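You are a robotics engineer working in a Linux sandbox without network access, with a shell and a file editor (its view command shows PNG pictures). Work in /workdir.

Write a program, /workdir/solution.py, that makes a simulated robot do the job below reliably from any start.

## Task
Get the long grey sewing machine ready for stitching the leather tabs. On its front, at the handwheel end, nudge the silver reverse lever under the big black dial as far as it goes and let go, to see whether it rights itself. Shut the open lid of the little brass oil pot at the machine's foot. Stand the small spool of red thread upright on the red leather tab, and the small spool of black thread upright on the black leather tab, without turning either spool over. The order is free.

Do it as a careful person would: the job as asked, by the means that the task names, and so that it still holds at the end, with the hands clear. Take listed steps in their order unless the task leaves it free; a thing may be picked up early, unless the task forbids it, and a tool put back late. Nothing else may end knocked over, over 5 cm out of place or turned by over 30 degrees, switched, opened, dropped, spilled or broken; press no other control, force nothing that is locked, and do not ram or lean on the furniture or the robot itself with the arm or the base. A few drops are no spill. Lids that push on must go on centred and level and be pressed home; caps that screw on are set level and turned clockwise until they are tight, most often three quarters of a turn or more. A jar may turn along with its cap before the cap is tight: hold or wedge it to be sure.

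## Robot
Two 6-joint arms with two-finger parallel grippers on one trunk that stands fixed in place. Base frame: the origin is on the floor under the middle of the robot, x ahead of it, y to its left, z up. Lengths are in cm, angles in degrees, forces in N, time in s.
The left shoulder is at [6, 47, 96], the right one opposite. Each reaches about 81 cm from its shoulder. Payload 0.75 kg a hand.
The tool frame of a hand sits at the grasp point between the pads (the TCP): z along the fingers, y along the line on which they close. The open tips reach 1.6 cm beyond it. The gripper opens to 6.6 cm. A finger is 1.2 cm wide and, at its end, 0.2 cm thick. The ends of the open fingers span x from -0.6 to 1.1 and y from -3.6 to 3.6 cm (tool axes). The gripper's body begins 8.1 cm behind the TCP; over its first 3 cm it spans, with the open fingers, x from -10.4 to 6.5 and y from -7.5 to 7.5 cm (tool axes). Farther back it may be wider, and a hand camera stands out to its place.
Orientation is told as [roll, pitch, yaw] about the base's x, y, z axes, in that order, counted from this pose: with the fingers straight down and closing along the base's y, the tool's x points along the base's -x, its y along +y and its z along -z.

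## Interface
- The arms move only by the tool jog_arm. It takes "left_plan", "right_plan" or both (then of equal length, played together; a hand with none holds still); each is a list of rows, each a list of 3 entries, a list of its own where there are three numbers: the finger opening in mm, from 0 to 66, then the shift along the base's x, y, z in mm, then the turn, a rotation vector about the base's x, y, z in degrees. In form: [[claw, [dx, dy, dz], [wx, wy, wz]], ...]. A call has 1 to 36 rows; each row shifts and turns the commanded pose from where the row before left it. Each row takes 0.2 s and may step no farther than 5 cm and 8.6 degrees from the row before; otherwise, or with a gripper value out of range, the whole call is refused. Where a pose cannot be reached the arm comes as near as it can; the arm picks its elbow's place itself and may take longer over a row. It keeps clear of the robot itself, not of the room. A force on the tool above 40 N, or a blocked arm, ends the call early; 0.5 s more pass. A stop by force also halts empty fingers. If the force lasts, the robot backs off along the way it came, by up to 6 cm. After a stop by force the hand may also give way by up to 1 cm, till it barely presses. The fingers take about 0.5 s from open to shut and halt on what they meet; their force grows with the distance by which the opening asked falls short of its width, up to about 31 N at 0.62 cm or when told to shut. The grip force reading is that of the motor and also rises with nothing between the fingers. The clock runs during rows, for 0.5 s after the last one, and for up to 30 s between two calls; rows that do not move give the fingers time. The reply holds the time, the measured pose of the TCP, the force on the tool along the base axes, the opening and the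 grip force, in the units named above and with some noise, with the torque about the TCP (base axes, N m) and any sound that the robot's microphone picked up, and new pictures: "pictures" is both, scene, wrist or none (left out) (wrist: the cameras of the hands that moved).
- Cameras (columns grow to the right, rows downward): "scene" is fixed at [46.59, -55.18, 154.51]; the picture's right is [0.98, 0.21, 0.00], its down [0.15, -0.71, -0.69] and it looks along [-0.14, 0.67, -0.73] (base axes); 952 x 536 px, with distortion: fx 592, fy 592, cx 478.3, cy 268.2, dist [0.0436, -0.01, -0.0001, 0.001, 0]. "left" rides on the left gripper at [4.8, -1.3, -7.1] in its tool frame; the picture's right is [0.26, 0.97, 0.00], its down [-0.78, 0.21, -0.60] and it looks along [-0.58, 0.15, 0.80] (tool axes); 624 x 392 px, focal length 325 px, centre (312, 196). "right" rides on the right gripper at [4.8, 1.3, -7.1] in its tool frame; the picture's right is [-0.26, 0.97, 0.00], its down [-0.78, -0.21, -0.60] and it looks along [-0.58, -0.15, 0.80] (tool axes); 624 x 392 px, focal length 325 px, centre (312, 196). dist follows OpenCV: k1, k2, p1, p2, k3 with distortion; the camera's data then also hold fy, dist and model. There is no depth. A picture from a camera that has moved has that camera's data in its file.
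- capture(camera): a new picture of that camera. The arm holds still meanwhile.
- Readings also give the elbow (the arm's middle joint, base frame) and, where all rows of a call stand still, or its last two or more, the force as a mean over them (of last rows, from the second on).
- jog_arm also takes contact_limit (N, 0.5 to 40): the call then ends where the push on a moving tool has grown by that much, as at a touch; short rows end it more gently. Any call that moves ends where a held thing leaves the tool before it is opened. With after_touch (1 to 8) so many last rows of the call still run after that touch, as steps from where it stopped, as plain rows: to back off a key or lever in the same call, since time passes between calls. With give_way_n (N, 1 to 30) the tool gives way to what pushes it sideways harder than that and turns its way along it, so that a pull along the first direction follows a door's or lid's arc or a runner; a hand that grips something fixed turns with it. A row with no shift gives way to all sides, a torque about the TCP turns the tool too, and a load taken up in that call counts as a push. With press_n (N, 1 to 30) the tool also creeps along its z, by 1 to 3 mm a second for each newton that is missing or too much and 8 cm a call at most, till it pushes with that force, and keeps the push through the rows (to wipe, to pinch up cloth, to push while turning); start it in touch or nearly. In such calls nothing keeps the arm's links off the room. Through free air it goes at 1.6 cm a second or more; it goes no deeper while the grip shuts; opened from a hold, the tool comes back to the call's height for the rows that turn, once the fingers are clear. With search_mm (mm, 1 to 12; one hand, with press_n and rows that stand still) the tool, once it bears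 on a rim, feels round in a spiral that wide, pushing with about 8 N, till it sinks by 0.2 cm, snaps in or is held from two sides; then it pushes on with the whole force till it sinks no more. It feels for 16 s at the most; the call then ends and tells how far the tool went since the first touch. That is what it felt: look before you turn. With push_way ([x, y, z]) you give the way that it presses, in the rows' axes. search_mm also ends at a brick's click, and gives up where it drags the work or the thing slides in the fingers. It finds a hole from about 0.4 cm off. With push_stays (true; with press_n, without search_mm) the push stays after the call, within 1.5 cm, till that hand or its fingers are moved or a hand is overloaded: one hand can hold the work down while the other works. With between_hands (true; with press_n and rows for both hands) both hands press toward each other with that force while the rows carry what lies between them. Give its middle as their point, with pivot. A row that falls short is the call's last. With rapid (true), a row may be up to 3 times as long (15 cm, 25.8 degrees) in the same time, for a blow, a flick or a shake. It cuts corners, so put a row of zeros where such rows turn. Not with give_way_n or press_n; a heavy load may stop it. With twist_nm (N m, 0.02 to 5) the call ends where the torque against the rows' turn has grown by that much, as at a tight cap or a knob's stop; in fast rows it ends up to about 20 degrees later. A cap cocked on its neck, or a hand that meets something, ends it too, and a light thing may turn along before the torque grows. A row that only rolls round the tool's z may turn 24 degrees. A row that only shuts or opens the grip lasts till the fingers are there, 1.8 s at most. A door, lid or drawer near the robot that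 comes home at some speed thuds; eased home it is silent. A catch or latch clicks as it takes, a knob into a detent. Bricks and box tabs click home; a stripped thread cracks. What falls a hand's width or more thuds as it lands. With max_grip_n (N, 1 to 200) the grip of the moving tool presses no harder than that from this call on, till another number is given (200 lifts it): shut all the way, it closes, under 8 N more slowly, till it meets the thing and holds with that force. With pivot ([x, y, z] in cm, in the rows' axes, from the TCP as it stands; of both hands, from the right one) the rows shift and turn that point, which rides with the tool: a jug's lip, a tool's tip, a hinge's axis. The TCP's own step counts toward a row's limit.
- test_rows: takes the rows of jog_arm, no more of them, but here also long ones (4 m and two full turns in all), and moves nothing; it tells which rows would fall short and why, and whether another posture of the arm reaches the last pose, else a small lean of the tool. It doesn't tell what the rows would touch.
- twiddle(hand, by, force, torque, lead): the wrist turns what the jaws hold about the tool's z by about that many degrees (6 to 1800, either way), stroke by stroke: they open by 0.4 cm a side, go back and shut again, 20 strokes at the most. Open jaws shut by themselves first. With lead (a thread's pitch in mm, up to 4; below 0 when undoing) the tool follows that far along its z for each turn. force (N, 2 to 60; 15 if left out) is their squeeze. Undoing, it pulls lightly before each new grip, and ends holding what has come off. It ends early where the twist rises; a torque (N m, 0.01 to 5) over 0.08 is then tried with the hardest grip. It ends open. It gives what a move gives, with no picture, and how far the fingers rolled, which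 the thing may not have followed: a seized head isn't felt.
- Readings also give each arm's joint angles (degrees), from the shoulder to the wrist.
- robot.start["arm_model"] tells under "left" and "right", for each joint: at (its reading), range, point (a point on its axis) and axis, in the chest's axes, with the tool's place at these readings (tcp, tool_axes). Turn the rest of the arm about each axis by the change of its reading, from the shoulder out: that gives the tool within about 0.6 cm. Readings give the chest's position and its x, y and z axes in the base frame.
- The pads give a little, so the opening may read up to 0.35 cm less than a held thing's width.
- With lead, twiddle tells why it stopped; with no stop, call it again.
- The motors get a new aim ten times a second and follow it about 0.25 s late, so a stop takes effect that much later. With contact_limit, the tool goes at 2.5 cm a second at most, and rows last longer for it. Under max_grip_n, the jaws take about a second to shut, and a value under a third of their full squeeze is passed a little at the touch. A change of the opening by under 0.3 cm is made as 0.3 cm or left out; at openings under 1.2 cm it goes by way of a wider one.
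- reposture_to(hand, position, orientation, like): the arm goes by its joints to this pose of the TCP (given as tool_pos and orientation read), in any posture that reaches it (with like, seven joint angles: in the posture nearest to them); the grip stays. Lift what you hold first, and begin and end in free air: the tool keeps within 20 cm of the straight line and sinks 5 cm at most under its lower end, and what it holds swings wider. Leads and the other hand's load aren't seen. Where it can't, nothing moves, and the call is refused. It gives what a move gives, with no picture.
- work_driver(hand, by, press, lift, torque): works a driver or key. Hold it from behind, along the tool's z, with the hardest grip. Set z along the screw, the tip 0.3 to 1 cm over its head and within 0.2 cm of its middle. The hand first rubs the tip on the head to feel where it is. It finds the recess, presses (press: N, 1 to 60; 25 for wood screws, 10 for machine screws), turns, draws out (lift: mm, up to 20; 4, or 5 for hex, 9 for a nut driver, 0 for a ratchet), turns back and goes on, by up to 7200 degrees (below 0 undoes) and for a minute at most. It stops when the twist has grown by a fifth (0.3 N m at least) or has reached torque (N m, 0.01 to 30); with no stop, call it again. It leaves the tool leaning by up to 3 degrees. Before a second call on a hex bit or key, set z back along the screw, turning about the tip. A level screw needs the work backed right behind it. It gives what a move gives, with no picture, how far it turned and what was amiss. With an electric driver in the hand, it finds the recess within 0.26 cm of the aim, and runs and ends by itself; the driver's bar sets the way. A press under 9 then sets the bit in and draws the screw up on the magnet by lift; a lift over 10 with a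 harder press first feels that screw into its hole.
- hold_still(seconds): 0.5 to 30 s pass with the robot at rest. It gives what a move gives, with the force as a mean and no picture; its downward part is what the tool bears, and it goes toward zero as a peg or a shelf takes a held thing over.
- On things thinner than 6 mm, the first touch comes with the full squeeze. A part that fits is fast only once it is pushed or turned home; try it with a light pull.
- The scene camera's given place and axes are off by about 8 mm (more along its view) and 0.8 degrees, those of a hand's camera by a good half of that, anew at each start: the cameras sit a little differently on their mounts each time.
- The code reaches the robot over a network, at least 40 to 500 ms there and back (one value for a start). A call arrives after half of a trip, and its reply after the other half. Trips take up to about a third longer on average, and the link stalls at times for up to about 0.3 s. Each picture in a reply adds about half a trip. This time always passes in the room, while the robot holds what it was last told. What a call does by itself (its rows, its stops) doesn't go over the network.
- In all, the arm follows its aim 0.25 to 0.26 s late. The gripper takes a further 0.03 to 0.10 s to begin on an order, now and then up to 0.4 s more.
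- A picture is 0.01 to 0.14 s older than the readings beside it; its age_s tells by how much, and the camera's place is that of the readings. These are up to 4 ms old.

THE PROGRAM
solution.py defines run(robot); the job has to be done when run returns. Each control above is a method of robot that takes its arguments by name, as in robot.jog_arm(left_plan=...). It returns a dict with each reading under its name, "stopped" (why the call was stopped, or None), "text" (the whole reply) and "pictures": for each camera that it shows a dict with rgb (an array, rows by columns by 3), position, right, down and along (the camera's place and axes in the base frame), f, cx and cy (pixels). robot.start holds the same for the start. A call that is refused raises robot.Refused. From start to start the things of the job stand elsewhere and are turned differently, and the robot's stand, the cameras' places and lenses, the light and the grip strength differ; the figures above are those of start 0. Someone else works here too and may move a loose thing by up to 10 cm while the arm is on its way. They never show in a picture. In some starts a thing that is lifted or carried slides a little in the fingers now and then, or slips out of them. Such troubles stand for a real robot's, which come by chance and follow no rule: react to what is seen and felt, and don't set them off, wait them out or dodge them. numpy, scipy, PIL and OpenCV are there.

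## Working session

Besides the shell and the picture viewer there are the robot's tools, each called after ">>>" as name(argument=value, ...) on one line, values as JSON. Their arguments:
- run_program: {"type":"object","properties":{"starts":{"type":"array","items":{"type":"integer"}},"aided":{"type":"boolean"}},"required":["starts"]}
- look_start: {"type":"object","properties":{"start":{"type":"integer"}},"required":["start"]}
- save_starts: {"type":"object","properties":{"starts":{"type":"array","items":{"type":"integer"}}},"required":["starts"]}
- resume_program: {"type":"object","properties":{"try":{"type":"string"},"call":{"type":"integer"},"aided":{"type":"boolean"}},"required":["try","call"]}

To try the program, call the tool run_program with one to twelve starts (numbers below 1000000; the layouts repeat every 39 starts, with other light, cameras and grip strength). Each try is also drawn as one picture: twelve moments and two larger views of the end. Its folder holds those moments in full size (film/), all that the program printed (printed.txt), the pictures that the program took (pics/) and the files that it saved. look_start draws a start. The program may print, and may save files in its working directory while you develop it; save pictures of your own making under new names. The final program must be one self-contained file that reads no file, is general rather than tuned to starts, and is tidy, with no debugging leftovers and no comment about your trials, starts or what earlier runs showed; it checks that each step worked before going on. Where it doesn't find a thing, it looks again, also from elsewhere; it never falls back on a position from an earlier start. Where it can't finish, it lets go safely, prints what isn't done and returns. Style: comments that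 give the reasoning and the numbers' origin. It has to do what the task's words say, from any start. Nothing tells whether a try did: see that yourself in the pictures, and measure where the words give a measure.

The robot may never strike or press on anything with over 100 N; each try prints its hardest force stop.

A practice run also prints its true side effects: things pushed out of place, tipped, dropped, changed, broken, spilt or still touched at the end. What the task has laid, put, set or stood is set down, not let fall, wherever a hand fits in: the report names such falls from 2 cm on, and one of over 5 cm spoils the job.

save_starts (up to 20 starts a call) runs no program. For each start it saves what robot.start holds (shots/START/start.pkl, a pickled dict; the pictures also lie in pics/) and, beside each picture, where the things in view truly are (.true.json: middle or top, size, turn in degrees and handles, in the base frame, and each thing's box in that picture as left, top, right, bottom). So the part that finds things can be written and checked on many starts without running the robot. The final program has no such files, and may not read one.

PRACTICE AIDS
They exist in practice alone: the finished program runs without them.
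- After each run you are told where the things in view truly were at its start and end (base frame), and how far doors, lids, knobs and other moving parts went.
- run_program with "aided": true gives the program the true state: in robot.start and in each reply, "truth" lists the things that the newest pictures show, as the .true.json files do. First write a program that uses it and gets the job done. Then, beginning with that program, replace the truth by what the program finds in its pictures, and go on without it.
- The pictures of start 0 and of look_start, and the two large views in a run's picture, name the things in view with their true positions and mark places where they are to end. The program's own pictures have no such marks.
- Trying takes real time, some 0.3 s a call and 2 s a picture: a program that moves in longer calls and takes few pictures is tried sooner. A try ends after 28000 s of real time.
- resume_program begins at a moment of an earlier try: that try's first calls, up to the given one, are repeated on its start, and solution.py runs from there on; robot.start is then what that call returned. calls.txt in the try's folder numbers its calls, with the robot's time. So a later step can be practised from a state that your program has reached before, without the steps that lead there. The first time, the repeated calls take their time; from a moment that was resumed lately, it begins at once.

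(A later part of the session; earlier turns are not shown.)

View /workdir/view/ends021.png

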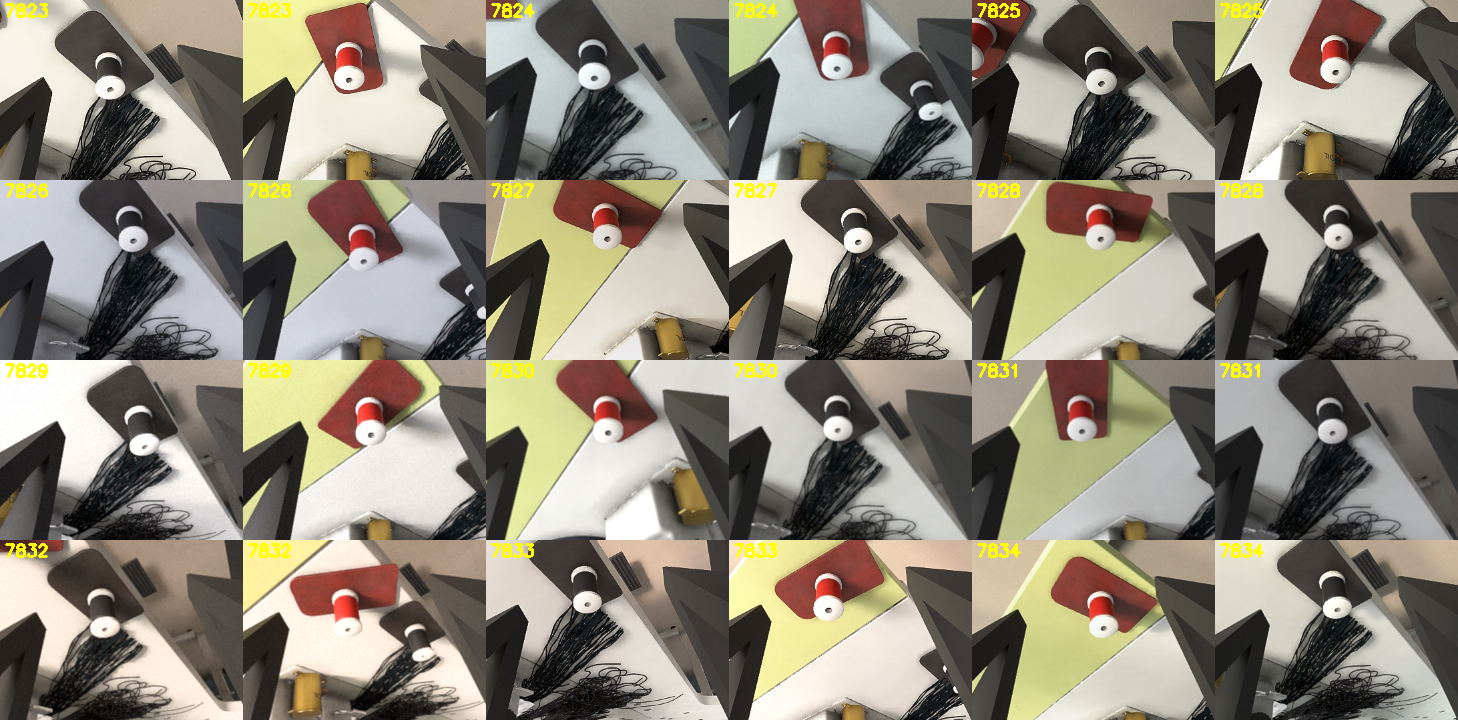

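View /workdir/view/long021.png

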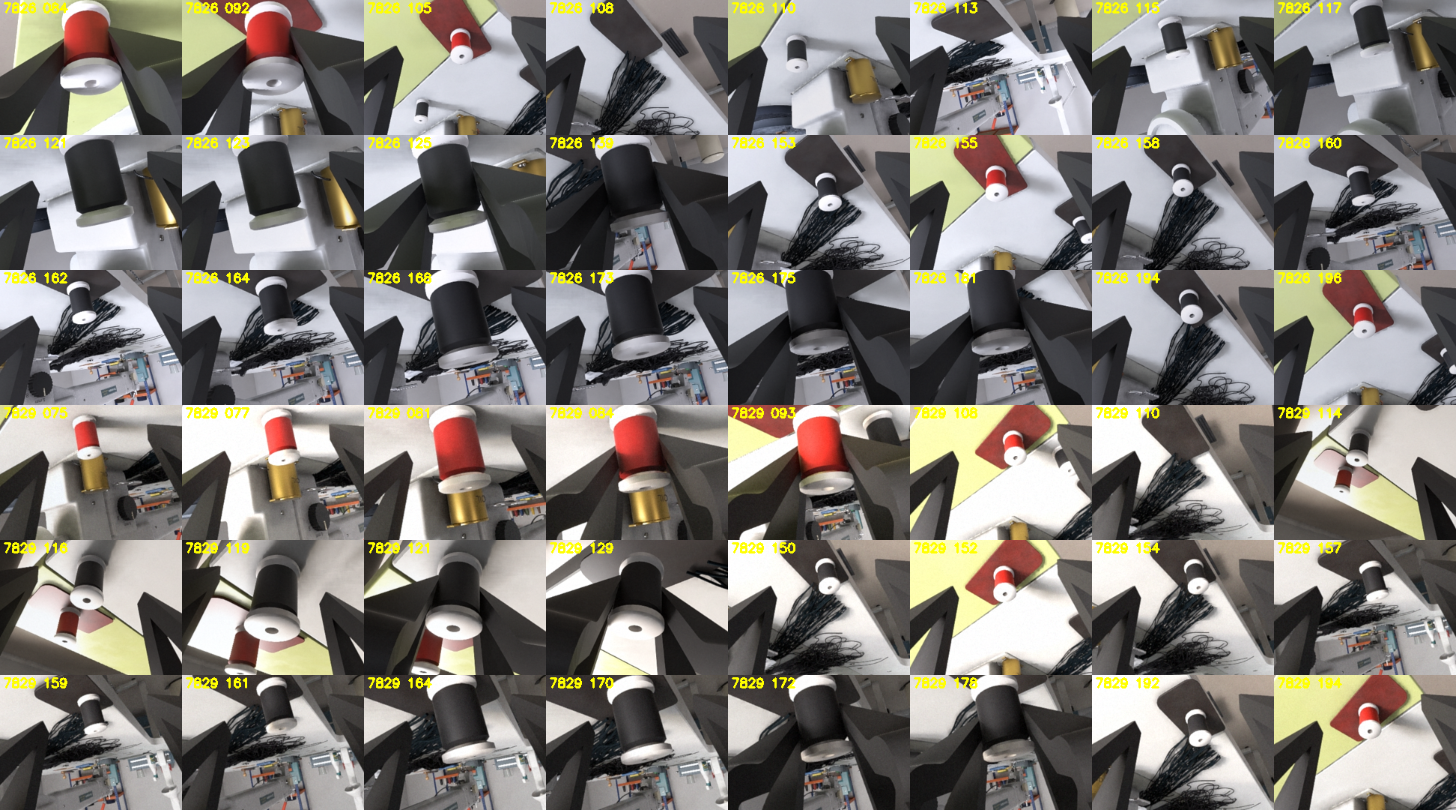

